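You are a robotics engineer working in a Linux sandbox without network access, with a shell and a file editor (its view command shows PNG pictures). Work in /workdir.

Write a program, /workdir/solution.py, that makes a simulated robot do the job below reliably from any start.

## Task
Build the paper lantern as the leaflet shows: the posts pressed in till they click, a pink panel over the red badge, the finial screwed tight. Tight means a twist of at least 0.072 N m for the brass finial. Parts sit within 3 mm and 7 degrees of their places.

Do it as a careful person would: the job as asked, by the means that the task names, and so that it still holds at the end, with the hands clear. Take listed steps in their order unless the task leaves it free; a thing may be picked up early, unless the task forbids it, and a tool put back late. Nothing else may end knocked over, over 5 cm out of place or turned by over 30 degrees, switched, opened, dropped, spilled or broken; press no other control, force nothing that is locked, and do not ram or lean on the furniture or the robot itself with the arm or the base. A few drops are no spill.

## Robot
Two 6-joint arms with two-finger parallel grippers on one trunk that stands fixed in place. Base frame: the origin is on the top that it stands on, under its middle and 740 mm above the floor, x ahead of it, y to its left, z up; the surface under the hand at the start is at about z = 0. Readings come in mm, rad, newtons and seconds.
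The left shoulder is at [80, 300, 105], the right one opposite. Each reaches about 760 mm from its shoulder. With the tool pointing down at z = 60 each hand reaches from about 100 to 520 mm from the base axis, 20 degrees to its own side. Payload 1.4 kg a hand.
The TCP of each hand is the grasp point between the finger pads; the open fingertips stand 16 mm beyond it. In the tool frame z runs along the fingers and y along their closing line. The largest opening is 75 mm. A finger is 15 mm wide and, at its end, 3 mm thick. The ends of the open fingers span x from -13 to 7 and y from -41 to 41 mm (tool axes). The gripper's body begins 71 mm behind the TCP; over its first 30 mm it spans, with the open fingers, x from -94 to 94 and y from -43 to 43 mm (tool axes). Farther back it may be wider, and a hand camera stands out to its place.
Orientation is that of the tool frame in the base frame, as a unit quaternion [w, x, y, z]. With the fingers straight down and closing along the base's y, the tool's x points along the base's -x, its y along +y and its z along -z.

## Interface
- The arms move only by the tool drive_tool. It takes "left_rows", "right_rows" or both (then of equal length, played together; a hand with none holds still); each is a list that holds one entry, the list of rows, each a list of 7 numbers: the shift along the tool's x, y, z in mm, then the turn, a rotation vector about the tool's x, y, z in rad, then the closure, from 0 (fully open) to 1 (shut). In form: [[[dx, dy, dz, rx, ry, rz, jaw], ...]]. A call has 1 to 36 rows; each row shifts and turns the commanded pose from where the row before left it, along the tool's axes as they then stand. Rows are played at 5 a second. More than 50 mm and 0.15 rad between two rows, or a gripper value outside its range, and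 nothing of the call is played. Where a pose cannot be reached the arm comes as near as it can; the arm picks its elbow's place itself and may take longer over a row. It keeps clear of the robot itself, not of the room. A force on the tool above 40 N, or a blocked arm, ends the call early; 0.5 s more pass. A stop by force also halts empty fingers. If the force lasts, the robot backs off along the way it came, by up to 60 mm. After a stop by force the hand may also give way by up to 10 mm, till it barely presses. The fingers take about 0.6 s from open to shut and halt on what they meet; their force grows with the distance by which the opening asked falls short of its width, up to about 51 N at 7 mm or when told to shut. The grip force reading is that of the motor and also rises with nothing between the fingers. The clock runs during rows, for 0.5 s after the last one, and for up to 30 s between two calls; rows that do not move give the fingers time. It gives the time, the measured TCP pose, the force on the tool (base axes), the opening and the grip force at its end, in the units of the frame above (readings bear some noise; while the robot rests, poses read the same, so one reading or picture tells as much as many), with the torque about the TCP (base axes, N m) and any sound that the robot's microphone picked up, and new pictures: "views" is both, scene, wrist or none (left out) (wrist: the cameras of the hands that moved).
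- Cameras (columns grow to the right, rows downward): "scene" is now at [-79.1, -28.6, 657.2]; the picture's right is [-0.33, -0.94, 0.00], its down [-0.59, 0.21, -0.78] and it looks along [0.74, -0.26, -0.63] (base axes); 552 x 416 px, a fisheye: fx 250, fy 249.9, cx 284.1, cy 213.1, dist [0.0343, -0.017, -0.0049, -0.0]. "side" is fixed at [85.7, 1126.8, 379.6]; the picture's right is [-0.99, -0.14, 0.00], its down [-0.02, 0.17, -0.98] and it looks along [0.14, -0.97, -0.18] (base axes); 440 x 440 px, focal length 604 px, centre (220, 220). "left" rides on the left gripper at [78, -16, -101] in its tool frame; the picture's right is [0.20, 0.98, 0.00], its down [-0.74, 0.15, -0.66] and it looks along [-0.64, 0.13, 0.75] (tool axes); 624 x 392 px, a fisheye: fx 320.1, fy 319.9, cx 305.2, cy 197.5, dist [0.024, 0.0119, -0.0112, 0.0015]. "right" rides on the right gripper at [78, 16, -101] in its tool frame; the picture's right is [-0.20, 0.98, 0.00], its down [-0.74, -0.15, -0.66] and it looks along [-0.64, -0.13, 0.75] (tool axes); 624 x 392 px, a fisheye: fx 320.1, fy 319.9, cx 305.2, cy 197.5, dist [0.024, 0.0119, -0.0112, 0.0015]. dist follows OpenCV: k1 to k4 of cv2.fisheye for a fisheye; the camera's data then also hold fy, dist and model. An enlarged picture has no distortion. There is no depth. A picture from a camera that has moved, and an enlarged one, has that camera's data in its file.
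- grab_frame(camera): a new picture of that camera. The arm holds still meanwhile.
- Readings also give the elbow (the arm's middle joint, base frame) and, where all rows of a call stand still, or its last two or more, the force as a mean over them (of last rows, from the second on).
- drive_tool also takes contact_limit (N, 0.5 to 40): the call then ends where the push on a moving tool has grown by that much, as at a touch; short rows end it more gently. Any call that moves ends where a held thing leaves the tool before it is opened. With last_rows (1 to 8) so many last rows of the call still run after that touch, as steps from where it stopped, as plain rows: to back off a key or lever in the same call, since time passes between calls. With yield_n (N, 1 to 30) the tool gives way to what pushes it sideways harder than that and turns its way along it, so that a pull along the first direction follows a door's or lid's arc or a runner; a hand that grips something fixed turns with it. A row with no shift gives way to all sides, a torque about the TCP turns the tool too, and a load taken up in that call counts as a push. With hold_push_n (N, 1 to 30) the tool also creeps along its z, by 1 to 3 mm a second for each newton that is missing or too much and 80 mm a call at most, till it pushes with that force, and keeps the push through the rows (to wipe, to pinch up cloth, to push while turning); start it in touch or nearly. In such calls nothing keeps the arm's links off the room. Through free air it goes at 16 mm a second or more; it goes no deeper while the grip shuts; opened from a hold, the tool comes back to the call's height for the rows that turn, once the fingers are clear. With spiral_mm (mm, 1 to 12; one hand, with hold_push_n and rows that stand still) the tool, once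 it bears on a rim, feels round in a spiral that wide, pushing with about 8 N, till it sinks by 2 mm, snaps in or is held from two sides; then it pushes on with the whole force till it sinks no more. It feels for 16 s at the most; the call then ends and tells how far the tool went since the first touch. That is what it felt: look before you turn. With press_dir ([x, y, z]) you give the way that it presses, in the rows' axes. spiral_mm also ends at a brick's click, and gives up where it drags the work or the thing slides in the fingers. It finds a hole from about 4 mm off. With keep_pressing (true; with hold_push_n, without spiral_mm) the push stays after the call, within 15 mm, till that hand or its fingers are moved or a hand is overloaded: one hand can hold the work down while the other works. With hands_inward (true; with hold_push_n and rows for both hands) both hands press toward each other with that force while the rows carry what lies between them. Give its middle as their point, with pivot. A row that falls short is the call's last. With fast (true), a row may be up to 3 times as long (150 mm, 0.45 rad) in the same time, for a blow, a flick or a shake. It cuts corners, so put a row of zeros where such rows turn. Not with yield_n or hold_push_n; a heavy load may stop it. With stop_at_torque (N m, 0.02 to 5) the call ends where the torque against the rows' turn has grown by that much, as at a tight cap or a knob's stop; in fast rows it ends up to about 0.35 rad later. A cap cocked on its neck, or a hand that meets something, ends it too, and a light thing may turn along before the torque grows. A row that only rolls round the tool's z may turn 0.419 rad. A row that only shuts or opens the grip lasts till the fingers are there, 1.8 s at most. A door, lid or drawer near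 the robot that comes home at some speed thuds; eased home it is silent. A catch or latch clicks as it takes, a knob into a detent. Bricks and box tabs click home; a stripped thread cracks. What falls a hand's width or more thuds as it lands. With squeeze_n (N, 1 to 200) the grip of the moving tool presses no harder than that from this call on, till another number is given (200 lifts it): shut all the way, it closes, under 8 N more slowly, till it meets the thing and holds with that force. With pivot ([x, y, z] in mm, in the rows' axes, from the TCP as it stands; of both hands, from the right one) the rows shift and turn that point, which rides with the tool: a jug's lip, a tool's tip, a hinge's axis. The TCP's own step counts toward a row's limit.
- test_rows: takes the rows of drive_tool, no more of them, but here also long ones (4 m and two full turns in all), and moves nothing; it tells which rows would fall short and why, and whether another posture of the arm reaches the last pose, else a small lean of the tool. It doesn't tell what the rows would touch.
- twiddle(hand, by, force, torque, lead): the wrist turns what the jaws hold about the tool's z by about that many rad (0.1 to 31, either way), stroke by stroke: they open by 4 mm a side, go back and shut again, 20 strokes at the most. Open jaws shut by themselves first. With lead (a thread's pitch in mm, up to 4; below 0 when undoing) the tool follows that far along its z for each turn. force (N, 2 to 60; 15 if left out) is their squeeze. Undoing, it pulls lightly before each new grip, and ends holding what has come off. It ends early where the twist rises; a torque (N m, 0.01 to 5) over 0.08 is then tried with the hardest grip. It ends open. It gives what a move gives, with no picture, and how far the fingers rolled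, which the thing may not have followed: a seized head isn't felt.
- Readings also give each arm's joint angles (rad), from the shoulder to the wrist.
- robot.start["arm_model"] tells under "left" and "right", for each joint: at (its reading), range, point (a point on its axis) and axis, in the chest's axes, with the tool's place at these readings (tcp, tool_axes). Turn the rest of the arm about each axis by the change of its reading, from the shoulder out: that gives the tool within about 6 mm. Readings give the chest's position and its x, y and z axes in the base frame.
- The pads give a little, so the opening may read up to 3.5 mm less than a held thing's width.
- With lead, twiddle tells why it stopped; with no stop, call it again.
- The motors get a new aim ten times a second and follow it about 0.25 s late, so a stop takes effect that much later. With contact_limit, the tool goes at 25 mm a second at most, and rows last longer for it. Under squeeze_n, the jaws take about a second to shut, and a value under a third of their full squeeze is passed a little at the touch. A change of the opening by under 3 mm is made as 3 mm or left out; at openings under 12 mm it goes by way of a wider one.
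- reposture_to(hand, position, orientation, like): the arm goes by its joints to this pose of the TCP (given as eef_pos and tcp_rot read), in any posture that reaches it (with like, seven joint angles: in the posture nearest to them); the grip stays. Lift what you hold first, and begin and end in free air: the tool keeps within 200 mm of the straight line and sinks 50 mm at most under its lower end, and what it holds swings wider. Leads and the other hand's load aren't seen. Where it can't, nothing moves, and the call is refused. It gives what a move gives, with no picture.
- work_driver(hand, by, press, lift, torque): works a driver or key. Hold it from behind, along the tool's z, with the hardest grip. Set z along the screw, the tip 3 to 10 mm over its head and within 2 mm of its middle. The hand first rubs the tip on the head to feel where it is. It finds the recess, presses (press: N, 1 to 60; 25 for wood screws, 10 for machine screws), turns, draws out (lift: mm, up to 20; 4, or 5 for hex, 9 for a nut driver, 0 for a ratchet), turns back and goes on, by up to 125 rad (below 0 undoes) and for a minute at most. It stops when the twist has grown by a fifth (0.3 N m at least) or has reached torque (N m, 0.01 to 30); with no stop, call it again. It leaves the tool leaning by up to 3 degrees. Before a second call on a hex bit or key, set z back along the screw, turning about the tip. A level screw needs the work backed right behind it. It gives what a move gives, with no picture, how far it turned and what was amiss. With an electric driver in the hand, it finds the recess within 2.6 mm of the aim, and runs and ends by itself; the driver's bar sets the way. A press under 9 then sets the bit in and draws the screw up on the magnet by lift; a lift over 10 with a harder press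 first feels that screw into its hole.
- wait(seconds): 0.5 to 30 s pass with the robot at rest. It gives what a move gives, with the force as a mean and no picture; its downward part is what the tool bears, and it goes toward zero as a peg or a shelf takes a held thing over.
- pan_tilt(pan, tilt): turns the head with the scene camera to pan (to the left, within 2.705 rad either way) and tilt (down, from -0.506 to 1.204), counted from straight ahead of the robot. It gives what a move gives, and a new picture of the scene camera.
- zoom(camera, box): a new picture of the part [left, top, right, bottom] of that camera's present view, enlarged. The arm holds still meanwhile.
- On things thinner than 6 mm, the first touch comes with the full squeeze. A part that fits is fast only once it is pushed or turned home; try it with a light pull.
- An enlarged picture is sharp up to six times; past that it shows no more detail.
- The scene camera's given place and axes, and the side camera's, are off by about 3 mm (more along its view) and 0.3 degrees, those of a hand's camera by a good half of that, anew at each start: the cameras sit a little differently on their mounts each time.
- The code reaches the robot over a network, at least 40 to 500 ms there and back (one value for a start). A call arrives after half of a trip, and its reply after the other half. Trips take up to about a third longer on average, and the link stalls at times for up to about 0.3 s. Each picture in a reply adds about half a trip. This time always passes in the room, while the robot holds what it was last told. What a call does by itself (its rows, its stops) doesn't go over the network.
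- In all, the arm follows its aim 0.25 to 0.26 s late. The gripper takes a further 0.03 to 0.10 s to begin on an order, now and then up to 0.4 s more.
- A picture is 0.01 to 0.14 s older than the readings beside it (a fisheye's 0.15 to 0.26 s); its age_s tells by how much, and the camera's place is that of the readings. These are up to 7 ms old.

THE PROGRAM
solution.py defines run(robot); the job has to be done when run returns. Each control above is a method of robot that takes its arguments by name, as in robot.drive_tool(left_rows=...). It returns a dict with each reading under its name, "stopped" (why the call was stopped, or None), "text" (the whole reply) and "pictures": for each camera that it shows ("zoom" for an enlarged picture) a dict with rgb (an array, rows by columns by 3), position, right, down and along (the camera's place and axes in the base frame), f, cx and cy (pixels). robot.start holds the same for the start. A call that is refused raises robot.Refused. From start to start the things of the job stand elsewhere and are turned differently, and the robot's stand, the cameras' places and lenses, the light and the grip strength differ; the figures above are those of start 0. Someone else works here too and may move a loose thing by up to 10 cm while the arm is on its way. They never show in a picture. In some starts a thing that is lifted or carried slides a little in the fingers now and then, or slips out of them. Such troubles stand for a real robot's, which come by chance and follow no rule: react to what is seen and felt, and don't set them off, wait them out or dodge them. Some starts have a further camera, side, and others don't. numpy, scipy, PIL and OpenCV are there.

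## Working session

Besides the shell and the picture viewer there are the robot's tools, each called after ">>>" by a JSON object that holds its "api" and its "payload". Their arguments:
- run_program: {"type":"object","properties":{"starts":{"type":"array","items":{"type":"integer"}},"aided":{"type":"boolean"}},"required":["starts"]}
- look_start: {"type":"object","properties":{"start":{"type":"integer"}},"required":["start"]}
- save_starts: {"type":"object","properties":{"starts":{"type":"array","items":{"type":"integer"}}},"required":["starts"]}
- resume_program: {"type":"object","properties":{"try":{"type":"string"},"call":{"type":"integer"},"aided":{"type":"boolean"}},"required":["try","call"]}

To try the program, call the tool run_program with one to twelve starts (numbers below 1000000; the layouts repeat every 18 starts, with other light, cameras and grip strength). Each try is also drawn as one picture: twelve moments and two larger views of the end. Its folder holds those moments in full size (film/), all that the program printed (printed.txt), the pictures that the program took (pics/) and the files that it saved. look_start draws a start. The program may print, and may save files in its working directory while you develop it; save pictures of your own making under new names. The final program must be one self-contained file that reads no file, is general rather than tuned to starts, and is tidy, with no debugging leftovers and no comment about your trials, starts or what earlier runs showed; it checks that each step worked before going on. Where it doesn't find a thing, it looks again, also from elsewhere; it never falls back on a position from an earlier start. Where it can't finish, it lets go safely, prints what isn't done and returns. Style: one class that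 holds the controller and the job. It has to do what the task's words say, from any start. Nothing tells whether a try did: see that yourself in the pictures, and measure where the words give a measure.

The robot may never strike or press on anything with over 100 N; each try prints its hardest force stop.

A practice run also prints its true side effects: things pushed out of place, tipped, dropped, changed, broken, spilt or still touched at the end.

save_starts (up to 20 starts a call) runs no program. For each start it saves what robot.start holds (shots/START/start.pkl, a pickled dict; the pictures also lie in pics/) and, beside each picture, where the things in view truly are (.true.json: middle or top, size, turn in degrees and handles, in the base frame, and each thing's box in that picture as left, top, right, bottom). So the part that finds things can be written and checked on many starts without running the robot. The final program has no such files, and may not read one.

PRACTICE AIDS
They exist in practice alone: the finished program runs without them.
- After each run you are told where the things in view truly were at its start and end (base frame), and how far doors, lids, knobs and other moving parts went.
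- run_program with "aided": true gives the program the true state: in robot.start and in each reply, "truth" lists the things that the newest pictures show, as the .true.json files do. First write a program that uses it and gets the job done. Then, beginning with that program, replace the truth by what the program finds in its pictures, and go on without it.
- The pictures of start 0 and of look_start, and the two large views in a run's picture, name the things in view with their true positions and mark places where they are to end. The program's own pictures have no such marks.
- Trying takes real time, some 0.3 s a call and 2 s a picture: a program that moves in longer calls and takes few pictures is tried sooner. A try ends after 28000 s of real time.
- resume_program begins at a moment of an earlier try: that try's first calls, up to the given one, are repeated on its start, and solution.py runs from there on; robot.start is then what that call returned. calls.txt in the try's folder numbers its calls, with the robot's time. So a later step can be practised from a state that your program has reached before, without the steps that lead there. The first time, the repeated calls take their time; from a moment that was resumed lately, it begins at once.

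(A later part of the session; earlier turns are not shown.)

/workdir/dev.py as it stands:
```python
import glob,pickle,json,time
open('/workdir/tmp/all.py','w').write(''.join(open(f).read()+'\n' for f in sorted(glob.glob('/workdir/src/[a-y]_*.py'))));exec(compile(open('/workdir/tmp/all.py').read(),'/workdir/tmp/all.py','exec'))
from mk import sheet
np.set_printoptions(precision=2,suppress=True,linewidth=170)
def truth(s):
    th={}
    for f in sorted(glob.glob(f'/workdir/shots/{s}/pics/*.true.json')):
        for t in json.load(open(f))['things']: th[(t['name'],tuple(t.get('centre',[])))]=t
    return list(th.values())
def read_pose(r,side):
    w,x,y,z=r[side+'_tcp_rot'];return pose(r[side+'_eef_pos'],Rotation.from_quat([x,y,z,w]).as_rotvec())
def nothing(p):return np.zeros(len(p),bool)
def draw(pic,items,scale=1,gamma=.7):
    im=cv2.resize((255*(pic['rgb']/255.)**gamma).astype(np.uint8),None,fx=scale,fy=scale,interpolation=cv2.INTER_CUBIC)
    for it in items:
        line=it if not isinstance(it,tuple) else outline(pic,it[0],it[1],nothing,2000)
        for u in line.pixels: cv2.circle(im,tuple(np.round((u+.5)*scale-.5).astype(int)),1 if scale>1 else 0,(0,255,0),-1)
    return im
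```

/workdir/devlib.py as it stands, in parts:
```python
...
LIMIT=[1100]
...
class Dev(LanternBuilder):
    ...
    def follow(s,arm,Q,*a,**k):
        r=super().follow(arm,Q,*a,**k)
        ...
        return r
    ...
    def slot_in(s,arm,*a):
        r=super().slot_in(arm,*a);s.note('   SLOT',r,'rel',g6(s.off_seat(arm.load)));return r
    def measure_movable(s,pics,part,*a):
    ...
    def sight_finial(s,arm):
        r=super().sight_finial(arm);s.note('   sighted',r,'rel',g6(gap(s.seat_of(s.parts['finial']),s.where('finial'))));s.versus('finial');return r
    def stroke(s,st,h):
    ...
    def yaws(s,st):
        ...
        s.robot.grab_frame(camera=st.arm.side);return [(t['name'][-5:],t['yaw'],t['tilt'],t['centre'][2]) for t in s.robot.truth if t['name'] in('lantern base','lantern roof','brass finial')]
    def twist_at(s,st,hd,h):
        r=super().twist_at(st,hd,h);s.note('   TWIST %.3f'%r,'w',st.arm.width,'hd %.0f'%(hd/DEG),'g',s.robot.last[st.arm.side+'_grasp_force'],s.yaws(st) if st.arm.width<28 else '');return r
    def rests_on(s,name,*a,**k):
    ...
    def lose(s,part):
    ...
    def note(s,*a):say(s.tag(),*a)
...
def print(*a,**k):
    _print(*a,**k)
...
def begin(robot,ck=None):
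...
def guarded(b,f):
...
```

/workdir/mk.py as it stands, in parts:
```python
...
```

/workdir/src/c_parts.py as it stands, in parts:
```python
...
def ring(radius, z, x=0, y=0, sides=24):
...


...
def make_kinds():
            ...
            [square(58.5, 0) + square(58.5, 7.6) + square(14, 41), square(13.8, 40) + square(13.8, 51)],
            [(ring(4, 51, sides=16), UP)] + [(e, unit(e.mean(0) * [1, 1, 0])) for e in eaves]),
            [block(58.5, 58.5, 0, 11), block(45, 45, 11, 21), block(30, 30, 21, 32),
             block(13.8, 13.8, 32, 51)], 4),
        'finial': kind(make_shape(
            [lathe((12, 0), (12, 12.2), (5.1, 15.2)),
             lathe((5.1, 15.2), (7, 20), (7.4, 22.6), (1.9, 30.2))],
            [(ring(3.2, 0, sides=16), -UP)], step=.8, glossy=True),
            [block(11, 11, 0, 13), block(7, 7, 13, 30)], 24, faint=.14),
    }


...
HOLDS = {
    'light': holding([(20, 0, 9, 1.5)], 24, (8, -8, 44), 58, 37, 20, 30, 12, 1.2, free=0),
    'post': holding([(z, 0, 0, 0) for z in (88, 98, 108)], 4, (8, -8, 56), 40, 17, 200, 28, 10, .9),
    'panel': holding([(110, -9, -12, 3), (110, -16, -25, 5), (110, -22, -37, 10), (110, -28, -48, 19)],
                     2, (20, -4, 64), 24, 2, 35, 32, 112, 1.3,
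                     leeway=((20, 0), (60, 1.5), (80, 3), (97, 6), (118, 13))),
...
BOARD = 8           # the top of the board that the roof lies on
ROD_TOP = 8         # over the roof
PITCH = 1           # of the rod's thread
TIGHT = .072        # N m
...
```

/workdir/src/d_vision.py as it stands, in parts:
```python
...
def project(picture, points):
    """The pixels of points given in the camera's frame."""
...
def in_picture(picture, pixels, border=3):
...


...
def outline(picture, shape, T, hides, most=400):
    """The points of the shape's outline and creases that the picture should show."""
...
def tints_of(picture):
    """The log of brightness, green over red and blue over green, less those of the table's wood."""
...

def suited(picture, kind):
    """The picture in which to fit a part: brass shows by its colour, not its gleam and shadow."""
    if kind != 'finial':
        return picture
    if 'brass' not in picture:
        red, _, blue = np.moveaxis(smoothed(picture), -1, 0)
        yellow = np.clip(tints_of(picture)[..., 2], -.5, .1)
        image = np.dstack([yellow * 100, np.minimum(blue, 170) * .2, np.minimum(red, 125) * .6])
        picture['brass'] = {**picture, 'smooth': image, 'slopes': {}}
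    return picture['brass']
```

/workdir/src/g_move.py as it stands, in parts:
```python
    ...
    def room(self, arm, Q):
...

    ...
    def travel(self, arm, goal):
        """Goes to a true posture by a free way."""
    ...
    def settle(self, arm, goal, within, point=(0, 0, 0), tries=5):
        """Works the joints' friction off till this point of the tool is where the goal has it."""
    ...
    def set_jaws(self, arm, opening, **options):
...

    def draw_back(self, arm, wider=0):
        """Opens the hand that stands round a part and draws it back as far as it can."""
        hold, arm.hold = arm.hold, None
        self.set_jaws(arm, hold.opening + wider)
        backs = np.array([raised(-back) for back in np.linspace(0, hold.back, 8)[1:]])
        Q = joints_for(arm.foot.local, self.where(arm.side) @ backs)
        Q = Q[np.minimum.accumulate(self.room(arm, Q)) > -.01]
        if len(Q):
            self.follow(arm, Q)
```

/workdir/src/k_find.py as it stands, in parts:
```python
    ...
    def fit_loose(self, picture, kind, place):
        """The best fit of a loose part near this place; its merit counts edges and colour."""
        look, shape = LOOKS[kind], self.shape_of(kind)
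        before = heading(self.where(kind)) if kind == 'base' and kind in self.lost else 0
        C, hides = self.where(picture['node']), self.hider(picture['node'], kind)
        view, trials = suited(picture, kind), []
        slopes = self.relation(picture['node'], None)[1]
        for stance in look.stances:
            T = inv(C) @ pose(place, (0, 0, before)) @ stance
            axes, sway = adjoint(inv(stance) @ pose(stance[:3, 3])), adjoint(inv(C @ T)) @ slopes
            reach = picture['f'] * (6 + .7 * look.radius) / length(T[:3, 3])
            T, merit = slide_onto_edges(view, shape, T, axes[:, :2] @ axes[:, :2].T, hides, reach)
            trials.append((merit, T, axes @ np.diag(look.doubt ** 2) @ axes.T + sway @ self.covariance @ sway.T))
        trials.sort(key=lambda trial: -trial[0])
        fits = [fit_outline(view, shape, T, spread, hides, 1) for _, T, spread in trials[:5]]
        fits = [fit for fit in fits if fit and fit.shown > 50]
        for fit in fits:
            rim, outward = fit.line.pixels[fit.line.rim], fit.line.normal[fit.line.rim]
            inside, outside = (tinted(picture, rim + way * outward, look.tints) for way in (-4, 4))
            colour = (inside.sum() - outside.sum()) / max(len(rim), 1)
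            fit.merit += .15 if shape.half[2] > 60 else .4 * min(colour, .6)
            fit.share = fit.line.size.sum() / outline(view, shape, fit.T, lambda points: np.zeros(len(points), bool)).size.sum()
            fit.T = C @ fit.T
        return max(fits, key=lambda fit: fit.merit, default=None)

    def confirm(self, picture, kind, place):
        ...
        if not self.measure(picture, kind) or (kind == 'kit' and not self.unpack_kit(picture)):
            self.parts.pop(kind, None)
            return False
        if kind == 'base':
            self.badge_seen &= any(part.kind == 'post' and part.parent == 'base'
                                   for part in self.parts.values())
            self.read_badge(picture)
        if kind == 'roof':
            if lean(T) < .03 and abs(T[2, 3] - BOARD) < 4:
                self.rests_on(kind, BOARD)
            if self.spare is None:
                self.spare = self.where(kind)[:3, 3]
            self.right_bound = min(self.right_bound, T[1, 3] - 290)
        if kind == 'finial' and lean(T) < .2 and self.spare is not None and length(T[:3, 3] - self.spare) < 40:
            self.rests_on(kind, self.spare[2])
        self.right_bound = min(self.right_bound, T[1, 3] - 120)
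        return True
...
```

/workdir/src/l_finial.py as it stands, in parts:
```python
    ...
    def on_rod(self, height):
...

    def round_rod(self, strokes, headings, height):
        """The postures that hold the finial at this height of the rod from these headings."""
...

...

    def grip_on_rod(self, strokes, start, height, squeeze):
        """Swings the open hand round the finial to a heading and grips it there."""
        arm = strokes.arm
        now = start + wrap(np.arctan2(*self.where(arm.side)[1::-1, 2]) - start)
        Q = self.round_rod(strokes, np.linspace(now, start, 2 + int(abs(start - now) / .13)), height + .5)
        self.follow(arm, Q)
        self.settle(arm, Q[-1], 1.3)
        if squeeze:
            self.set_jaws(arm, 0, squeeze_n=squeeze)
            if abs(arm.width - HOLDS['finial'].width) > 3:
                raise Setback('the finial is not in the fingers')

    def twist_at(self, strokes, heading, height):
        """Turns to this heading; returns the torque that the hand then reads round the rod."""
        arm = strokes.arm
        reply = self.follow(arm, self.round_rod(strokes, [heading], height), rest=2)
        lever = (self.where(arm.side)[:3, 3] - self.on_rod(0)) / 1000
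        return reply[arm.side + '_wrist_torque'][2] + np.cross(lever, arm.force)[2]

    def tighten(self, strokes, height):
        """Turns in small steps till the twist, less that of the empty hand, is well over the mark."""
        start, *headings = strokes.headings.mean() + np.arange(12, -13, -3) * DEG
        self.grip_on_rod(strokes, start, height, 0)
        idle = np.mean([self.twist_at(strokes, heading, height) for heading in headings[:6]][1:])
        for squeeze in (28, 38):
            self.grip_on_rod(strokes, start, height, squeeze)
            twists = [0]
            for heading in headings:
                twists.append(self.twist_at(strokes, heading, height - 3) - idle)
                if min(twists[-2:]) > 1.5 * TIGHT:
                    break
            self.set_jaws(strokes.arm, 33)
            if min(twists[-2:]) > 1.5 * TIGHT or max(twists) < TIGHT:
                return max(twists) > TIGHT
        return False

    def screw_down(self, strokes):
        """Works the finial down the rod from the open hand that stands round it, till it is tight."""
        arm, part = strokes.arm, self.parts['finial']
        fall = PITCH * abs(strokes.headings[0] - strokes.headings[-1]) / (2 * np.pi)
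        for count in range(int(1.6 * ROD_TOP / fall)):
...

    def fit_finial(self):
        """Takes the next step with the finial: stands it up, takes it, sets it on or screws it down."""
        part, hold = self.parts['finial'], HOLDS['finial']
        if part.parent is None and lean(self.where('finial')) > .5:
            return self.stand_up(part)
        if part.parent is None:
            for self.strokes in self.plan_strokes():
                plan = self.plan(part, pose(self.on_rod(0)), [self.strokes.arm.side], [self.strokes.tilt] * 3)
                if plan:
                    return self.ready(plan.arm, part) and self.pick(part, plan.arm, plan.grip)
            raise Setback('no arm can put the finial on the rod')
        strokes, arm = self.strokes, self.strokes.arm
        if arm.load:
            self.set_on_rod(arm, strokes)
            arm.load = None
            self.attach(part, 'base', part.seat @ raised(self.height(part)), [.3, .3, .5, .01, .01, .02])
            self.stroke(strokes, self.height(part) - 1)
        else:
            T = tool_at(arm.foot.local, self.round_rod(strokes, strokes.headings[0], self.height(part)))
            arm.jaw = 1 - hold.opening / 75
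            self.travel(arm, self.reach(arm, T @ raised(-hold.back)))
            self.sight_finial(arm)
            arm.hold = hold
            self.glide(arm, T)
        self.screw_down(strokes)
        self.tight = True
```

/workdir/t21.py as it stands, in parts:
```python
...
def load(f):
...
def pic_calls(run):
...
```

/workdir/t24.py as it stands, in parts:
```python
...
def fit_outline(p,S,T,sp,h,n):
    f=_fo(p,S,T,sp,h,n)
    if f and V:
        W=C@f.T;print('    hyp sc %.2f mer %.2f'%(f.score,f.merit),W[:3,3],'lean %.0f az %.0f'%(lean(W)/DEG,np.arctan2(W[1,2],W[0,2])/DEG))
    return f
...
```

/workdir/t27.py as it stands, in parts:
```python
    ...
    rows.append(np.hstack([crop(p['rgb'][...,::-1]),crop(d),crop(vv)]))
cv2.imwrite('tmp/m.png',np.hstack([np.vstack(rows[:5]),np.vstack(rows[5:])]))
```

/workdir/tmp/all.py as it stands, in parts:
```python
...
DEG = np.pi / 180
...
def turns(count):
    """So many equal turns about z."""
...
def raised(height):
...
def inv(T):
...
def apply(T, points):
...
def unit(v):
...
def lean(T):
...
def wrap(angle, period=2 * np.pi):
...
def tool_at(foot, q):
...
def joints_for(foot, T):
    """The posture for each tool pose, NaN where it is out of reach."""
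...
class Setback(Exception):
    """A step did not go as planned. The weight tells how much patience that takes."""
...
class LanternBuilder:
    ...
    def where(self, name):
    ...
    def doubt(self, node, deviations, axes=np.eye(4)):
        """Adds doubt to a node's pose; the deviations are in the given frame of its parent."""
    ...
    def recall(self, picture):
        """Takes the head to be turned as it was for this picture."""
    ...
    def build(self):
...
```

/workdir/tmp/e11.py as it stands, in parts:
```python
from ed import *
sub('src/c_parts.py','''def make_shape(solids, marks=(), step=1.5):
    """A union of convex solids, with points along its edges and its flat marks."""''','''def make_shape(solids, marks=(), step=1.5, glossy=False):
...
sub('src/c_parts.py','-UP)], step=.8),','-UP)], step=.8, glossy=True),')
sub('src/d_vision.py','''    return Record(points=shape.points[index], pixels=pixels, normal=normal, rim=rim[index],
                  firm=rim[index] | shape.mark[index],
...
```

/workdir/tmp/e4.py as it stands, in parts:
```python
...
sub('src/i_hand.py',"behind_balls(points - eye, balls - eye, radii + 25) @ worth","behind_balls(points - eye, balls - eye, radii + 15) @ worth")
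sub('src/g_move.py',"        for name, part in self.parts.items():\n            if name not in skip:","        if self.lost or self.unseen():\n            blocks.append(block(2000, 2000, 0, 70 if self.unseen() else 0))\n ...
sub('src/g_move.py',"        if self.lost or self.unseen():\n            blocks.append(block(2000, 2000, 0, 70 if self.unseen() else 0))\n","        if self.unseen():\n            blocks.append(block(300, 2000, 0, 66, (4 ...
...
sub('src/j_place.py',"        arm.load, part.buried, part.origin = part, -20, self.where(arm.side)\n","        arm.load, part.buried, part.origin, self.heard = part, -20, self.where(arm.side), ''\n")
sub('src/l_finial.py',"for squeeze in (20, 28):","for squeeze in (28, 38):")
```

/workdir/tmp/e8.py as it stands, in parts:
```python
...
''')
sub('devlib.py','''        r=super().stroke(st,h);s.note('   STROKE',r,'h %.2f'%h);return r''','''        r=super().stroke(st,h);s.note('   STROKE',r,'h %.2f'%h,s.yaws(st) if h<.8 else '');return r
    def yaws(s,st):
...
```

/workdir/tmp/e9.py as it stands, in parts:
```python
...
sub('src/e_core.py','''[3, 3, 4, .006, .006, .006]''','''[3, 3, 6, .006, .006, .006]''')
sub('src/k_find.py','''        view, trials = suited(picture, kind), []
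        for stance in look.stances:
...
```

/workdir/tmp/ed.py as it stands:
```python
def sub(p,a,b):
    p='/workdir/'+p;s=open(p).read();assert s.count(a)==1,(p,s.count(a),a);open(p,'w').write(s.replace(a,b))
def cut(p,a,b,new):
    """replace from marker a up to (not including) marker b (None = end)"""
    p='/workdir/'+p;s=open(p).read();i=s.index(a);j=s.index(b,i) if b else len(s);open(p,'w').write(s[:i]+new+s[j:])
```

```bash
cd /workdir && awk '/#355 t/,/#412 t/' runs/029_start7/log.txt | grep -v " move " | cut -c1-190; grep -E "loose roof|rests roof" runs/029_start7/log.txt | cut -c1-190
```

```text
   #357 t607 see right camera finial True sc 0.66 sh 200 su 2 d 3.7 -3.4 -3.7 | 0.7 1.0 -0.1 cpu 0.15
   #360 t610 see right camera finial True sc 0.51 sh 250 su 0 d 0.3 0.1 -0.3 | 0.3 0.3 0.0 cpu 0.11
#373 t631 === LOSE finial
   truth finial [431.0, -355.0, 28.0] 168.0 11 est 433.0 -354.3 29.1 -15.0 9.8
#376 t634    loose finial right camera f320 429.5 -353.4 0.0 merit 1.01 score 0.77 share 1.00 at 435.6 -355.5 4.4 lean 1
   #376 t634 see right camera finial True sc 0.81 sh 207 su 0 d -1.4 0.5 0.6 | -0.2 0.7 0.0 cpu 0.26
#376 t634    rests finial (np.float64(13.288487664899797),) -10.8 4.3 8.2 | -0.1 -1.0 -0.2
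#376 t634 === pick finial right tilt 24 z 19
   #378 t638 see right camera finial False sc 0.29 sh 213 su 0 d 0.0 -0.0 0.0 | -0.0 -0.0 -0.0 cpu 0.11
   #379 t638 see scene finial True sc 0.42 sh 192 su 1 d 1.6 -0.5 -0.1 | -0.0 0.0 0.1 cpu 0.13
   #381 t640 see right camera finial False sc 0.30 sh 267 su 0 d 0.0 0.0 0.0 | -0.0 -0.0 0.0 cpu 0.10
   #382 t640 see right camera finial False sc 0.31 sh 267 su 0 d 0.0 0.0 0.0 | 0.0 -0.0 -0.0 cpu 0.12
   #383 t640 see scene finial True sc 0.62 sh 154 su 1 d 0.8 0.5 0.0 | -0.0 0.0 0.1 cpu 0.10
   #389 t652 see scene roof True sc 0.83 sh 1731 su 0 d -0.0 0.1 0.0 | 0.0 0.0 0.0 cpu 0.14
   #389 t652 see scene base True sc 0.79 sh 3272 su 0 d 0.1 0.1 -0.0 | 0.0 -0.0 -0.1 cpu 0.13
   #391 t652 see close-up finial True sc 0.54 sh 468 su 4 d 2.1 -0.2 -1.2 | -0.5 -1.8 0.1 cpu 0.19
   #391 t652 see close-up roof True sc 0.80 sh 1132 su 1 d -0.3 0.1 0.1 | 0.1 0.0 0.0 cpu 0.17
#391 t652    sighted True rel 2.2 7.5 16.6 | -0.5 -2.1 0.2
   truth finial [270.0, -98.0, 222.0] -84.0 1 est 269.9 -98.6 224.2 108.9 2.0
#393 t656    lined [1.42 5.31] rel 0.5 5.0 13.2 | -0.8 -0.0 0.0
#394 t658    lower (1,) rel 0.6 6.0 9.6 | -1.6 -0.4 -0.1
   #395 t658 see right camera roof True sc 0.82 sh 810 su 1 d 0.2 -0.4 -0.1 | -0.1 0.0 -0.1 cpu 0.15
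   #395 t658 see right camera finial False sc 0.26 sh 173 su 0 d -0.0 -0.0 -0.0 | -0.0 -0.0 0.0 cpu 0.09
#395 t658    rests finial (62, 'frame') 1.1 -0.5 -1.3 | 0.2 0.5 -0.0
#396 t660    lower (14,) rel 2.4 3.6 15.0 | -1.8 -0.8 -0.1
   #397 t660 see scene roof True sc 0.85 sh 1711 su 0 d 0.0 0.0 0.0 | 0.0 0.0 0.0 cpu 0.10
   #397 t660 see scene base True sc 0.81 sh 3248 su 0 d 0.1 0.1 0.0 | 0.0 -0.0 -0.0 cpu 0.14
   #399 t660 see close-up finial True sc 0.49 sh 486 su 0 d 0.1 0.0 0.0 | -0.0 0.0 0.0 cpu 0.12
   #399 t660 see close-up roof True sc 0.78 sh 1168 su 3 d 0.2 0.1 0.3 | 0.1 -0.0 0.0 cpu 0.14
#399 t660    sighted True rel 2.4 4.1 15.2 | -1.8 -0.8 -0.1
   truth finial [273.0, -98.0, 221.0] -85.0 2 est 272.7 -97.2 222.7 108.6 2.0
#404 t669    lined [0. 0.] rel -0.6 -0.1 12.4 | -0.9 -0.3 -0.2
#405 t671    lower (1,) rel -0.1 -0.2 6.6 | -0.8 -0.4 -0.0
   #406 t671 see right camera roof True sc 0.82 sh 788 su 0 d -0.1 0.3 -0.0 | 0.0 0.0 0.0 cpu 0.18
   #406 t671 see right camera finial False sc 0.27 sh 172 su 0 d -0.0 0.0 0.0 | -0.0 -0.0 -0.0 cpu 0.09
#408 t678    STROKE True h 5.39 
   #409 t678 see scene roof True sc 0.85 sh 1234 su 5 d 1.2 0.4 0.0 | 0.0 0.0 -0.3 cpu 0.14
   #409 t678 see scene base True sc 0.83 sh 3010 su 0 d 0.1 0.0 0.0 | -0.0 -0.0 0.1 cpu 0.10
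   #411 t678 see close-up finial False sc 0.38 sh 721 su 1 d 0.0 0.0 0.0 | 0.0 0.0 -0.0 cpu 0.21
   #411 t678 see close-up roof True sc 0.80 sh 848 su 5 d 0.5 0.1 0.5 | -0.0 -0.2 -0.0 cpu 0.16
#411 t678    sighted False rel 0.0 0.0 6.4 | 0.0 -0.0 0.0
   truth finial [279.0, -99.0, 213.0] 178.0 0 est 278.1 -97.7 214.0 108.7 0.3
=== PRINT the finial is not on the rod
=== PRINT the right arm cannot reach
=== PRINT the right arm cannot reach
=== PRINT the right arm cannot reach
=== PRINT the right arm cannot reach
=== PRINT the right arm cannot reach
=== PRINT the right arm cannot reach
=== PRINT the right arm cannot reach
Traceback (most recent call last):
  File "solution.py", line 2150, in guarded
    try:f(b)
        ~^^^
  File "solution.py", line 2157, in job
    b.build();print('built')
    ~~~~~~~^^
  File "solution.py", line 2034, in build
    self.persist(self.fit_finial, lambda: self.tight)
    ~~~~~~~~~~~~^^^^^^^^^^^^^^^^^^^^^^^^^^^^^^^^^^^^^
  File "solution.py", line 2023, in persist
    step()
    ~~~~^^
  File "solution.py", line 1958, in fit_finial
    self.travel(arm, self.reach(arm, T @ raised(-hold.back)))
                     ~~~~~~~~~~^^^^^^^^^^^^^^^^^^^^^^^^^^^^^
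  File "solution.py", line 1120, in reach
    return self.line_to(arm, T, 1e4)[0]
           ~~~~~~~~~~~~^^^^^^^^^^^^^
  File "solution.py", line 1116, in line_to
    raise Setback(f'the {arm.side} arm cannot reach')
<run_path>.Setback: the right arm cannot reach

=== PRINT n fit_finial
    self.travel(arm, self.reach(arm, T @ raised(-hold.back)))
                     ~~~~~~~~~~^^^^^^^^^^^^^^^^^^^^^^^^^^^^^
  File "solution.py", line 1120, in reach
    return self.line_to(arm, T, 1e4)[0]
           ~~~~~~~~~~~~^^^^^^^^^^^^^
  File "solution.py", line 1116, in line_to
    raise Setback(f'the {arm.side} arm cannot reach')
<run_path>.Setback: the right arm cannot reach

#413 t682 checkpoint end call 413
=== PRINT calls 413 pics 125 clock 681.6 real 955
#15 t17    loose roof scene f671 423.0 -353.0 0.0 merit 0.98 score 0.74 share 1.00 at 437.6 -358.2 5.5 lean 1
#16 t17    loose roof scene f1525 437.8 -358.0 0.0 merit 1.08 score 0.91 share 1.00 at 430.6 -354.1 12.4 lean 0
```

```bash
cd /workdir && python - <<'E'
exec(open('dev.py').read())
for s in range(18):
    T=truth(s);o=[]
    for t in T:
        if t['name'] in('lantern roof','brass finial','battery tea light','top frame'):o.append('%s %s t%d'%(t['name'][-5:],np.int64(t['centre']),t['tilt']))
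    print(s,' | '.join(sorted(o)))
print(sorted({t['name'] for s in range(18) for t in truth(s)}))
E
```

```text
0  roof [ 407 -483   34] t0 | frame [ 232 -405   39] t0 | inial [ 403 -665   12] t90 | light [ 474 -384   32] t0
1  roof [ 405 -341   34] t0 | frame [ 230 -364   39] t0 | inial [  76 -508   12] t90 | light [ 274 -531   29] t24
2  roof [ 430 -355   34] t0 | frame [ 254 -338   39] t0 | inial [ 387 -565   12] t90 | light [ 289 -569   24] t0
3  roof [430  -5  34] t0 | frame [159 -18  36] t4 | inial [ 423 -215   12] t90 | light [ 321 -237   24] t0
4  roof [ 430 -405   34] t0 | frame [ 199 -443   39] t6 | inial [ 293 -565   20] t90 | light [ 349 -667   24] t0
5  roof [346   1  34] t0 | frame [170 -24  36] t5 | inial [ 492 -121   20] t90 | light [ 461 -183   28] t21
6  roof [ 492 -490   34] t0 | frame [ 272 -405   39] t0 | inial [ 287 -567   20] t90 | light [ 194 -542   29] t25
7  roof [ 430 -355   34] t0 | frame [ 264 -347   39] t0 | inial [ 394 -558   12] t90 | light [ 131 -489   24] t0
8  roof [460 -99  34] t0 | frame [159 -10  36] t4 | inial [ 362 -160   20] t90 | light [ 345 -254   24] t0
9  roof [430  -5  34] t0 | frame [272  -5  39] t0 | inial [ 347 -228   12] t90 | light [ 393 -152   32] t0
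10  roof [ 430 -305   34] t0 | frame [ 206 -320   39] t0 | inial [ 218 -511   12] t90 | light [ 357 -490   27] t14
11  roof [ 430 -355   34] t0 | frame [ 253 -363   39] t0 | inial [ 368 -506   20] t90 | light [ 291 -501   32] t0
12  roof [ 430 -355   34] t0 | frame [ 187 -453   37] t5 | inial [ 335 -590   12] t90 | light [ 384 -492   32] t0
13  roof [ 430 -405   34] t0 | frame [ 232 -421   39] t0 | inial [ 123 -528   12] t90 | light [ 367 -588   27] t16
14  roof [ 399 -467   34] t0 | frame [ 179 -476   37] t5 | inial [ 261 -631   12] t90 | light [ 342 -651   24] t0
15  roof [ 360 -375   34] t0 | frame [ 192 -339   38] t5 | inial [ 450 -498   20] t90 | light [ 188 -472   28] t16
16  roof [ 430 -355   34] t0 | frame [ 272 -355   39] t0 | inial [ 265 -571   12] t90 | light [ 472 -490   32] t0
17  roof [ 416 -371   34] t0 | frame [ 246 -298   39] t0 | inial [ 204 -425   14] t81 | light [ 402 -486   28] t17
['battery tea light', 'brass finial', 'lantern base', 'lantern panel', 'lantern post', 'lantern roof', 'lid', 'linen tray', 'post board', 'roof board', 'tea towel', 'teapot lid', 'top frame']
```

```bash
cd /workdir && cat > tmp/e12.py <<'E'
from ed import *
sub('src/k_find.py','''            if lean(T) < .03 and abs(T[2, 3] - BOARD) < 4:''','''            if lean(T) < .03 and (self.spare is None or T[2, 3] > BOARD / 2):''')
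sub('src/k_find.py','''            fit.share = fit.line.size.sum() / outline(view, shape, fit.T, lambda points: np.zeros(len(points), bool)).size.sum()
''','''            if kind == 'finial':
                fit.merit += .15 * hole_shows(picture, fit.T)
            whole = outline(view, shape, fit.T, lambda points: np.zeros(len(points), bool))
            fit.share = fit.line.size.sum() / whole.size.sum()
''')
sub('src/d_vision.py','''def suited(picture, kind):''','''def hole_shows(picture, T):
    """1 if the finial at pose T shows its dark hole, -1 if it should and does not, else 0."""
    pixels = project(picture, apply(T, ring(1.5, 0, sides=8) + ring(7.5, 0, sides=8)))
    if unit(inv(T)[:3, 3])[2] > -.3 or not in_picture(picture, pixels).all():
        return 0
    x, y = np.round(pixels).astype(int).T
    light = tints_of(picture)[y, x, 0]
    return 1 if light[:8].min() < np.median(light[8:]) - .3 else -1


def suited(picture, kind):''')
sub('src/c_parts.py','24, faint=.14)','24, faint=.08)')
E
(cd tmp && python e12.py) && cat > t29.py <<'E'
exec(open('t21.py').read())
import re,sys
for run in sorted(glob.glob('runs/02[3-9]_start*')):
    run=run[5:];s=int(run.split('start')[1]);log=open(f'runs/{run}/log.txt').read()
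    hits=[(int(m[1]),m[2],np.array(m[3].split(),float),float(m[4])) for m in re.finditer(r'#(\d+) t\d+ +loose finial scene f(\d+) ([-\d. ]+) merit ([\d.]+)',log)]
    if not hits:continue
    try:P=pic_calls(run)
    except Exception as e:print(run,'no pics');continue
    b=LanternBuilder(Record(start=pickle.load(open('shots/%d/start.pkl'%(s%18),'rb'))));b.hider=lambda *a:nothing
    t=[t for t in truth(s%18) if 'finial' in t['name']][0];print(run,t['centre'],t['yaw'],t['tilt'],t.get('axis'))
    for c,f,place,m in hits[:9]:
        if c not in P:continue
        p={**load(P[c]),'node':'scene'};b.recall(p);t0=time.time()
        r=b.fit_loose(p,'finial',place)
        if r:print('   ',c,f,'old %.2f new %.2f sc %.2f'%(m,r.merit,r.score),apply(r.T,(0,0,15)).round(),'lean %.0f az %.0f'%(lean(r.T)/DEG,np.arctan2(r.T[1,2],r.T[0,2])/DEG),'hole',hole_shows(p,inv(b.where('scene'))@r.T),'%.1fs'%(time.time()-t0))
E
time python t29.py
```

```text
023_start0 [403.0, -665.0, 12.0] -108.0 90 None
    27 1588 old 0.85 new 1.11 sc 0.72 [ 401. -664.   16.] lean 90 az -106 hole 1 0.6s
023_start2 [387.0, -565.0, 12.0] 151.0 90 None
    21 1369 old 0.86 new 0.91 sc 0.67 [ 387. -557.   16.] lean 90 az 150 hole 0 0.6s
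024_start0 no pics
025_start5 [492.0, -121.0, 20.0] -132.0 90 None
    15 654 old 0.89 new 0.91 sc 0.67 [ 501. -123.   16.] lean 89 az -91 hole 0 0.8s
    16 1718 old 0.79 new 0.92 sc 0.68 [ 501. -123.   16.] lean 90 az -90 hole 0 0.8s
    426 1718 old 0.78 new 0.89 sc 0.65 [ 496. -122.   16.] lean 88 az -89 hole 0 0.8s
026_start0 [403.0, -665.0, 12.0] -108.0 90 None
    14 655 old 0.90 new 1.11 sc 0.72 [ 401. -664.   16.] lean 90 az -105 hole 1 0.6s
    15 1622 old 0.86 new 1.11 sc 0.72 [ 401. -664.   16.] lean 90 az -106 hole 1 0.6s
026_start4 [293.0, -565.0, 20.0] -74.0 90 None
    24 663 old 0.96 new 1.05 sc 0.66 [ 294. -564.   16.] lean 90 az -77 hole 1 0.7s
    25 1683 old 0.96 new 1.04 sc 0.65 [ 295. -564.   16.] lean 90 az -77 hole 1 0.7s
027_start40 [293.0, -565.0, 20.0] -74.0 90 None
    23 644 old 1.00 new 1.05 sc 0.66 [ 290. -565.   16.] lean 90 az -77 hole 1 0.7s
    24 1681 old 0.95 new 1.05 sc 0.66 [ 290. -564.   16.] lean 90 az -77 hole 1 0.7s
028_start40 [293.0, -565.0, 20.0] -74.0 90 None
    23 644 old 0.99 new 1.07 sc 0.68 [ 290. -565.   16.] lean 90 az -77 hole 1 0.7s
    24 1681 old 0.94 new 1.05 sc 0.66 [ 290. -564.   16.] lean 90 az -77 hole 1 0.7s
028_start44 [362.0, -160.0, 20.0] -3.0 90 None
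    15 498 old 1.01 new 1.03 sc 0.64 [ 367. -158.   16.] lean 90 az -3 hole 1 0.9s
    16 1705 old 0.92 new 1.03 sc 0.64 [ 366. -158.   16.] lean 89 az -3 hole 1 0.9s
    348 669 old 0.88 new 1.10 sc 0.71 [410. -97.  13.] lean 114 az -15 hole 1 0.4s
    349 1652 old 0.69 new 0.81 sc 0.42 [411. -97.  13.] lean 116 az -15 hole 1 0.8s
    350 669 old 0.88 new 1.09 sc 0.70 [410. -97.  13.] lean 114 az -15 hole 1 0.4s
    351 1644 old 0.69 new 0.87 sc 0.64 [398. -91.  16.] lean 87 az 153 hole 0 0.8s
    357 1429 old 0.72 new 0.85 sc 0.61 [396. -91.  17.] lean 89 az 151 hole 0 0.7s
029_start10 [218.0, -511.0, 12.0] -150.0 90 None
    23 1352 old 1.02 new 0.95 sc 0.71 [ 217. -513.   15.] lean 90 az -148 hole 0 0.7s
029_start11 [368.0, -506.0, 20.0] -38.0 90 None
    22 502 old 0.99 new 1.01 sc 0.62 [ 371. -511.   16.] lean 90 az -40 hole 1 0.7s
    23 1678 old 0.79 new 0.98 sc 0.59 [ 372. -511.   16.] lean 90 az -41 hole 1 0.7s
    335 811 old 0.92 new 1.06 sc 0.67 [ 373. -508.   16.] lean 90 az -45 hole 1 0.4s
    336 1689 old 0.86 new 0.90 sc 0.66 [ 372. -505.   19.] lean 3 az 35 hole 0 0.7s
    342 811 old 0.94 new 1.06 sc 0.67 [ 373. -508.   16.] lean 90 az -45 hole 1 0.4s
    343 1689 old 0.82 new 0.89 sc 0.66 [ 372. -505.   19.] lean 3 az 36 hole 0 0.7s
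    350 811 old 0.93 new 1.06 sc 0.67 [ 373. -508.   16.] lean 90 az -45 hole 1 0.4s
    351 1689 old 0.83 new 0.90 sc 0.51 [ 374. -507.   16.] lean 89 az -42 hole 1 0.7s
    358 811 old 0.94 new 1.07 sc 0.68 [ 373. -508.   16.] lean 90 az -45 hole 1 0.4s
029_start7 [394.0, -558.0, 12.0] 85.0 90 None
    29 1607 old 0.79 new 0.94 sc 0.71 [ 397. -557.   16.] lean 88 az 87 hole 0 0.7s
029_start9 [347.0, -228.0, 12.0] 21.0 90 None
    16 799 old 0.97 new 1.08 sc 0.69 [ 342. -224.   15.] lean 91 az 19 hole 1 1.0s
    17 1660 old 0.88 new 1.06 sc 0.67 [ 342. -224.   15.] lean 91 az 19 hole 1 0.9s
real	0m27.537s
user	0m28.702s
sys	0m0.228s
```

```bash
cd /workdir && cat > t30.py <<'E'
exec(open('t21.py').read())
_fo=fit_outline
def fit_outline(p,S,T,sp,h,n):
    f=_fo(p,S,T,sp,h,n)
    if f:
        W=C@f.T;W0=C@T;print('    hyp sc %.2f'%(f.score),apply(W,(0,0,15)).round(),'lean %.0f az %.0f'%(lean(W)/DEG,np.arctan2(W[1,2],W[0,2])/DEG),'from %.0f %.0f'%(lean(W0)/DEG,np.arctan2(W0[1,2],W0[0,2])/DEG))
    return f
rows=[]
for run,c,place in (('029_start11',336,(373,-508,0)),('028_start44',349,(410,-97,0)),('028_start44',357,(400,-97,0)),('025_start5',16,(501,-123,0)),('029_start7',29,(397,-557,0)),('026_start4',25,(295,-564,0))):
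    s=int(run.split('start')[1]);P=pic_calls(run)
    b=LanternBuilder(Record(start=pickle.load(open('shots/%d/start.pkl'%(s%18),'rb'))));b.hider=lambda *a:nothing
    p={**load(P[c]),'node':'scene'};b.recall(p);C=b.where('scene');print(run,c)
    f=b.fit_loose(p,'finial',np.array(place,float))
    u=f.line.pixels.mean(0).astype(int);S=3;r=45
    v=suited(p,'finial')['smooth'];vv=np.clip((v[...,:1]+50)*4,0,255).repeat(3,2).astype(np.uint8)
    crop=lambda im:im[S*(u[1]-r):S*(u[1]+r),S*(u[0]-r):S*(u[0]+r),::-1]
    d=draw(p,[],S,.8)
    for q,m,fi in zip(f.line.pixels,f.miss,f.line.firm):cv2.circle(d,tuple(np.round((q+.5)*S-.5).astype(int)),1,((0,255,0) if abs(m)<.8 else (255,0,0)) if fi else (0,0,255),-1)
    rows.append(np.vstack([crop(draw(p,[],S,.8)),crop(d),crop(cv2.resize(vv,None,fx=S,fy=S))]))
cv2.imwrite('tmp/m.png',np.hstack(rows))
E
python t30.py; grep -E "truth finial" runs/028_start44/log.txt | head -3
```

```text
029_start11 336
    hyp sc 0.66 [ 372. -505.   19.] lean 3 az 35 from 0 113
    hyp sc 0.51 [ 373. -507.   16.] lean 89 az -42 from 90 -45
    hyp sc 0.50 [ 374. -506.   16.] lean 90 az -33 from 90 -30
    hyp sc 0.37 [ 372. -506.   14.] lean 114 az -45 from 114 -45
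    hyp sc 0.29 [ 373. -505.   14.] lean 114 az -30 from 114 -30
028_start44 349
    hyp sc 0.57 [398. -91.  16.] lean 88 az 152 from 90 150
    hyp sc 0.42 [411. -97.  13.] lean 116 az -15 from 114 -15
    hyp sc 0.50 [397. -92.  16.] lean 90 az 161 from 90 165
    hyp sc 0.41 [412. -95.  13.] lean 116 az 1 from 114 0
    hyp sc 0.35 [406. -94.  19.] lean 1 az 103 from 0 8
028_start44 357
    hyp sc 0.61 [396. -91.  17.] lean 89 az 151 from 90 150
    hyp sc 0.49 [396. -92.  16.] lean 90 az 162 from 90 165
    hyp sc 0.45 [410. -97.  14.] lean 115 az -15 from 114 -15
    hyp sc 0.39 [410. -98.  13.] lean 115 az -28 from 114 -30
    hyp sc 0.35 [406. -94.  18.] lean 1 az 105 from 0 -176
025_start5 16
    hyp sc 0.68 [ 501. -123.   16.] lean 90 az -90 from 90 -90
    hyp sc 0.40 [ 503. -126.   13.] lean 112 az -73 from 114 -75
    hyp sc 0.53 [ 500. -123.   17.] lean 85 az -99 from 90 -105
    hyp sc 0.42 [ 504. -127.   13.] lean 116 az -62 from 114 -60
    hyp sc 0.31 [ 501. -123.   16.] lean 93 az -78 from 90 -75
029_start7 29
    hyp sc 0.71 [ 397. -557.   16.] lean 88 az 87 from 90 90
    hyp sc 0.42 [ 394. -557.   17.] lean 89 az 105 from 90 105
    hyp sc 0.57 [ 397. -557.   16.] lean 92 az 79 from 90 75
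    hyp sc 0.40 [ 399. -561.   13.] lean 114 az 60 from 114 60
    hyp sc 0.38 [ 401. -571.   14.] lean 114 az -44 from 114 -45
026_start4 25
    hyp sc 0.65 [ 295. -564.   16.] lean 90 az -77 from 90 -75
    hyp sc 0.44 [ 293. -563.   17.] lean 89 az -87 from 90 -90
    hyp sc 0.43 [ 299. -558.   13.] lean 115 az -29 from 114 -30
    hyp sc 0.36 [ 296. -562.   13.] lean 114 az -60 from 114 -60
    hyp sc 0.34 [ 296. -563.   16.] lean 90 az -61 from 90 -60
   truth finial [393.0, -94.0, 20.0] -125.0 85 est 365.0 -158.8 15.2 -161.6 90.8
   truth finial [462.0, -99.0, 25.0] 53.0 9 est 462.5 -95.5 24.3 30.0 10.1
   truth finial [308.0, 247.0, 217.0] 136.0 1 est 307.8 249.5 217.5 82.8 1.0
```

View /workdir/tmp/m.png

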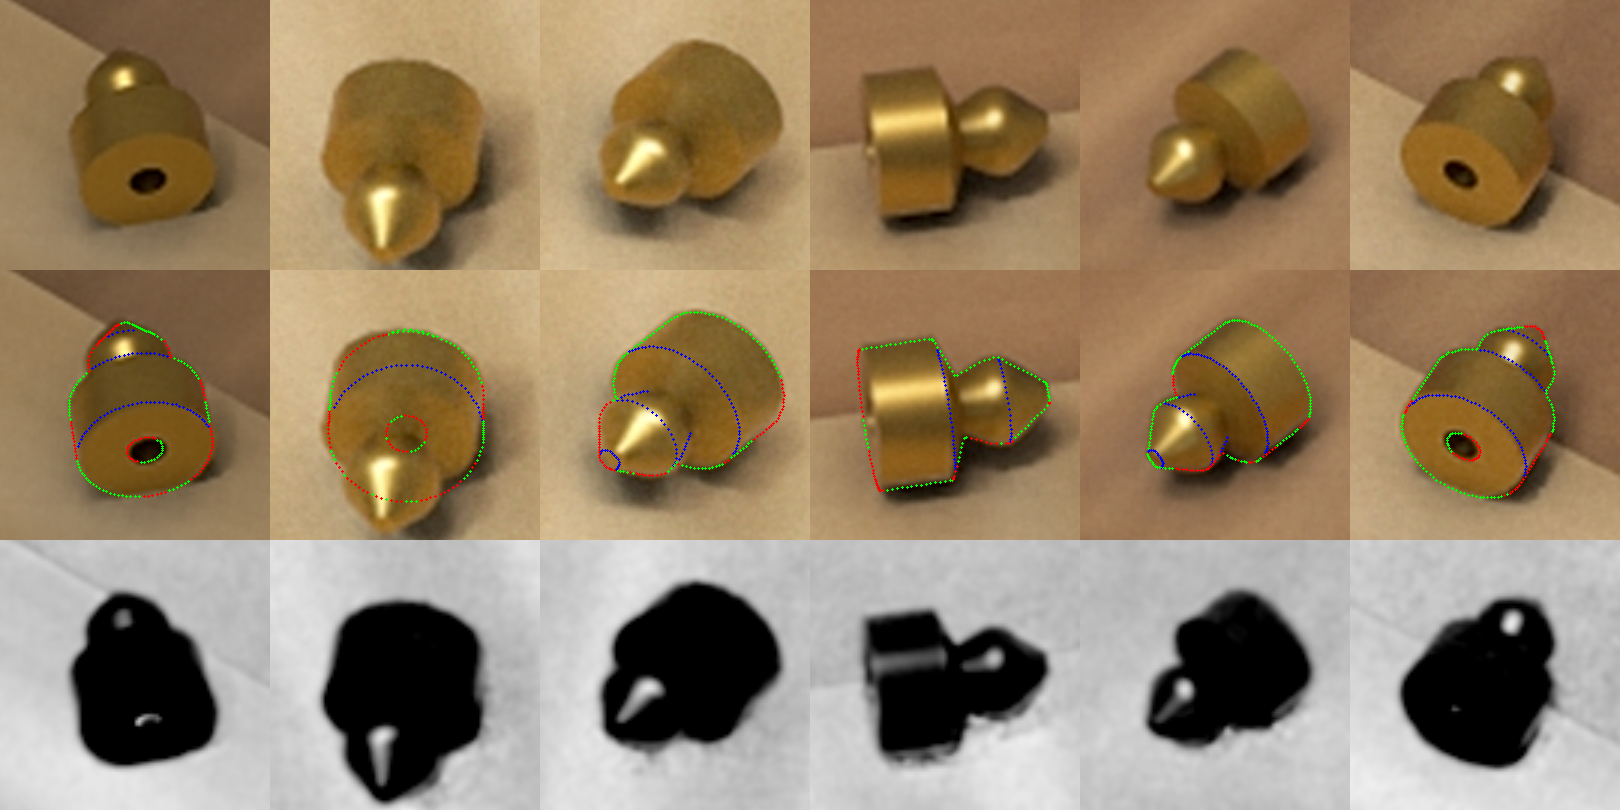

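```bash
cd /workdir && cat ex8.py && cat > tmp/e13.py <<'E'
from ed import *
sub('src/d_vision.py','np.median(light[8:]) - .3 else','np.median(light[8:]) - .55 else')
sub('src/k_find.py','.15 * hole_shows','.22 * hole_shows')
cut('src/l_finial.py','    def grip_on_rod','    def fit_finial','''    def grip_on_rod(self, strokes, start, height, squeeze):
        """Swings the open hand round the finial to a heading and grips it there."""
        arm, part = strokes.arm, self.parts['finial']
        now = start + wrap(np.arctan2(*self.where(arm.side)[1::-1, 2]) - start)
        headings = np.linspace(now, start, 2 + int(abs(start - now) / .13))
        Q = self.round_rod(strokes, headings, height + .5)
        self.follow(arm, Q)
        self.settle(arm, Q[-1], 1.3)
        if not squeeze:
            return
        self.set_jaws(arm, 0, squeeze_n=squeeze)
        if abs(arm.width - arm.hold.width) > 3:
            self.set_jaws(arm, 33)
            if not self.sight_finial(arm):
                self.lose(part)
            raise Setback('the finial is not in the fingers')

    def twist_at(self, strokes, heading):
        """Turns to this heading; returns the torque that the hand then reads round the rod."""
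        arm = strokes.arm
        reply = self.follow(arm, self.round_rod(strokes, [heading], .5), rest=0)
        lever = (self.where(arm.side)[:3, 3] - self.on_rod(0)) / 1000
        return reply[arm.side + '_wrist_torque'][2] + np.cross(lever, arm.force)[2]

    def feel_twist(self, strokes, squeeze, idle=0):
        """Turns by a short stroke in steps. Returns the mean twist, less that of the idle hand."""
        start, first, *headings = strokes.headings.mean() + np.arange(18, -19, -6) * DEG
        self.grip_on_rod(strokes, start, 0, squeeze)
        self.twist_at(strokes, first)
        twists = []
        for heading in headings:
            twists.append(self.twist_at(strokes, heading) - idle)
            if twists[1:] and min(twists[-2:]) > 2.5 * TIGHT:
                break
        if squeeze:
            self.set_jaws(strokes.arm, 33)
        return np.mean(twists)

    def tighten(self, strokes, squeeze):
        """Tells if the twist stays well over the mark through two short strokes.

        The grip is so light that it slips before the whole lantern turns.
        """
        idle = self.feel_twist(strokes, 0)
        return all(self.feel_twist(strokes, squeeze, idle) > 1.2 * TIGHT for _ in range(2))

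    def screw_down(self, strokes):
        """Works the finial down the rod, from the open hand round it, till it is tight."""
        arm, part, squeeze = strokes.arm, self.parts['finial'], 19
        fall = PITCH * abs(strokes.headings[0] - strokes.headings[-1]) / (2 * np.pi)
        for count in range(int(1.4 * ROD_TOP / fall)):
            if count % 4 == 0:
                self.doubt(part, [.3, .3, .7, .005, .005, 0])
                self.sight_finial(arm)
            height = max(self.height(part), 0)
            self.grip_on_rod(strokes, strokes.headings[0], height, 18)
            if self.stroke(strokes, height) and self.height(part) > -.6:
                part.local = part.local @ raised(-fall)
            elif height < 2:
                if self.tighten(strokes, squeeze):
                    part.local[2, 3] = part.seat[2, 3]
                    return
                squeeze += 1.5
        raise Setback('the finial does not get tight', weight=4)

    def return_to_rod(self, strokes):
        """Brings the open hand round the finial that is on the rod."""
        arm, hold = strokes.arm, HOLDS['finial']
        q = self.round_rod(strokes, strokes.headings.mean(), self.height(self.parts['finial']) + .5)
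        way = self.way_back(arm, tool_at(arm.foot.local, q), hold.back)
        arm.jaw = 1 - hold.opening / 75
        self.travel(arm, way[-1])
        self.sight_finial(arm)
        arm.hold = hold
        self.follow(arm, way[::-1])

''')
cut('src/l_finial.py','''            T = tool_at(arm.foot.local, self.round_rod(strokes, strokes.headings[0], self.height(part)))''','''        self.screw_down(strokes)
''','''            self.return_to_rod(strokes)
''')
cut('src/g_move.py','    def draw_back',None,'''    def way_back(self, arm, T, distance):
        """The postures from a tool pose back along the fingers, as far as the arm reaches."""
        backs = np.array([raised(-back) for back in np.linspace(0, distance, 8)])
        Q = joints_for(arm.foot.local, T @ backs)
        return Q[:max(1, (np.minimum.accumulate(self.room(arm, Q)) > -.01).sum())]

    def draw_back(self, arm, wider=0):
        """Opens the hand that stands round a part and draws it back as far as it can."""
        hold, arm.hold = arm.hold, None
        self.set_jaws(arm, hold.opening + wider)
        way = self.way_back(arm, self.where(arm.side), hold.back)[1:]
        if len(way):
            self.follow(arm, way)
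''')
sub('devlib.py','''    def twist_at(s,st,hd,h):
        r=super().twist_at(st,hd,h);''','''    def feel_twist(s,st,sq,*a):
        r=super().feel_twist(st,sq,*a);s.note('   FEEL',sq,'%.3f'%r,s.yaws(st) if sq else '');return r
    def twist_at(s,st,hd):
        r=super().twist_at(st,hd);''')
sub('devlib.py',",s.yaws(st) if st.arm.width<28 else '');return r",");return r")
E
(cd tmp && python e13.py) && cat > ex9.py <<'E'
LIMIT[0]=950
def job(b):
    b.build();print('built')
    st=b.strokes;arm=st.arm
    b.note('TEST begin',b.yaws(st))
    for sq in (7,10,14,45):
        b.note('TEST squeeze',sq)
        b.feel_twist(st,sq,1)
        if 'crack' in b.heard:print('CRACK');break
def run(robot):guarded(begin(robot),job)
E
python t29.py | grep -A9 -E "start44|start11"
```

```text
LIMIT[0]=90
def job(b):
    b.persist(b.survey, lambda: not b.unseen());print('survey done',b.robot.calls)
    for n in ('base','light','frame','roof','finial'):b.versus(n)
def run(robot):guarded(begin(robot),job)
028_start44 [362.0, -160.0, 20.0] -3.0 90 None
    15 498 old 1.01 new 1.10 sc 0.64 [ 367. -158.   16.] lean 90 az -3 hole 1 1.0s
    16 1705 old 0.92 new 1.10 sc 0.64 [ 366. -158.   16.] lean 89 az -3 hole 1 1.0s
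    348 669 old 0.88 new 1.17 sc 0.71 [410. -97.  13.] lean 114 az -15 hole 1 0.4s
    349 1652 old 0.69 new 0.88 sc 0.42 [411. -97.  13.] lean 116 az -15 hole 1 0.9s
    350 669 old 0.88 new 1.16 sc 0.70 [410. -97.  13.] lean 114 az -15 hole 1 0.4s
    351 1644 old 0.69 new 0.87 sc 0.64 [398. -91.  16.] lean 87 az 153 hole 0 0.9s
    357 1429 old 0.72 new 0.85 sc 0.61 [396. -91.  17.] lean 89 az 151 hole 0 0.7s
029_start10 [218.0, -511.0, 12.0] -150.0 90 None
    23 1352 old 1.02 new 0.95 sc 0.71 [ 217. -513.   15.] lean 90 az -148 hole 0 0.7s
029_start11 [368.0, -506.0, 20.0] -38.0 90 None
    22 502 old 0.99 new 1.08 sc 0.62 [ 371. -511.   16.] lean 90 az -40 hole 1 0.8s
    23 1678 old 0.79 new 1.05 sc 0.59 [ 372. -511.   16.] lean 90 az -41 hole 1 0.8s
    335 811 old 0.92 new 1.13 sc 0.67 [ 373. -508.   16.] lean 90 az -45 hole 1 0.4s
    336 1689 old 0.86 new 0.97 sc 0.51 [ 373. -507.   16.] lean 89 az -42 hole 1 0.8s
    342 811 old 0.94 new 1.13 sc 0.67 [ 373. -508.   16.] lean 90 az -45 hole 1 0.5s
    343 1689 old 0.82 new 0.95 sc 0.49 [ 373. -507.   16.] lean 89 az -43 hole 1 0.8s
    350 811 old 0.93 new 1.13 sc 0.67 [ 373. -508.   16.] lean 90 az -45 hole 1 0.4s
    351 1689 old 0.83 new 0.97 sc 0.51 [ 374. -507.   16.] lean 89 az -42 hole 1 0.8s
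    358 811 old 0.94 new 1.14 sc 0.68 [ 373. -508.   16.] lean 90 az -45 hole 1 0.5s
```

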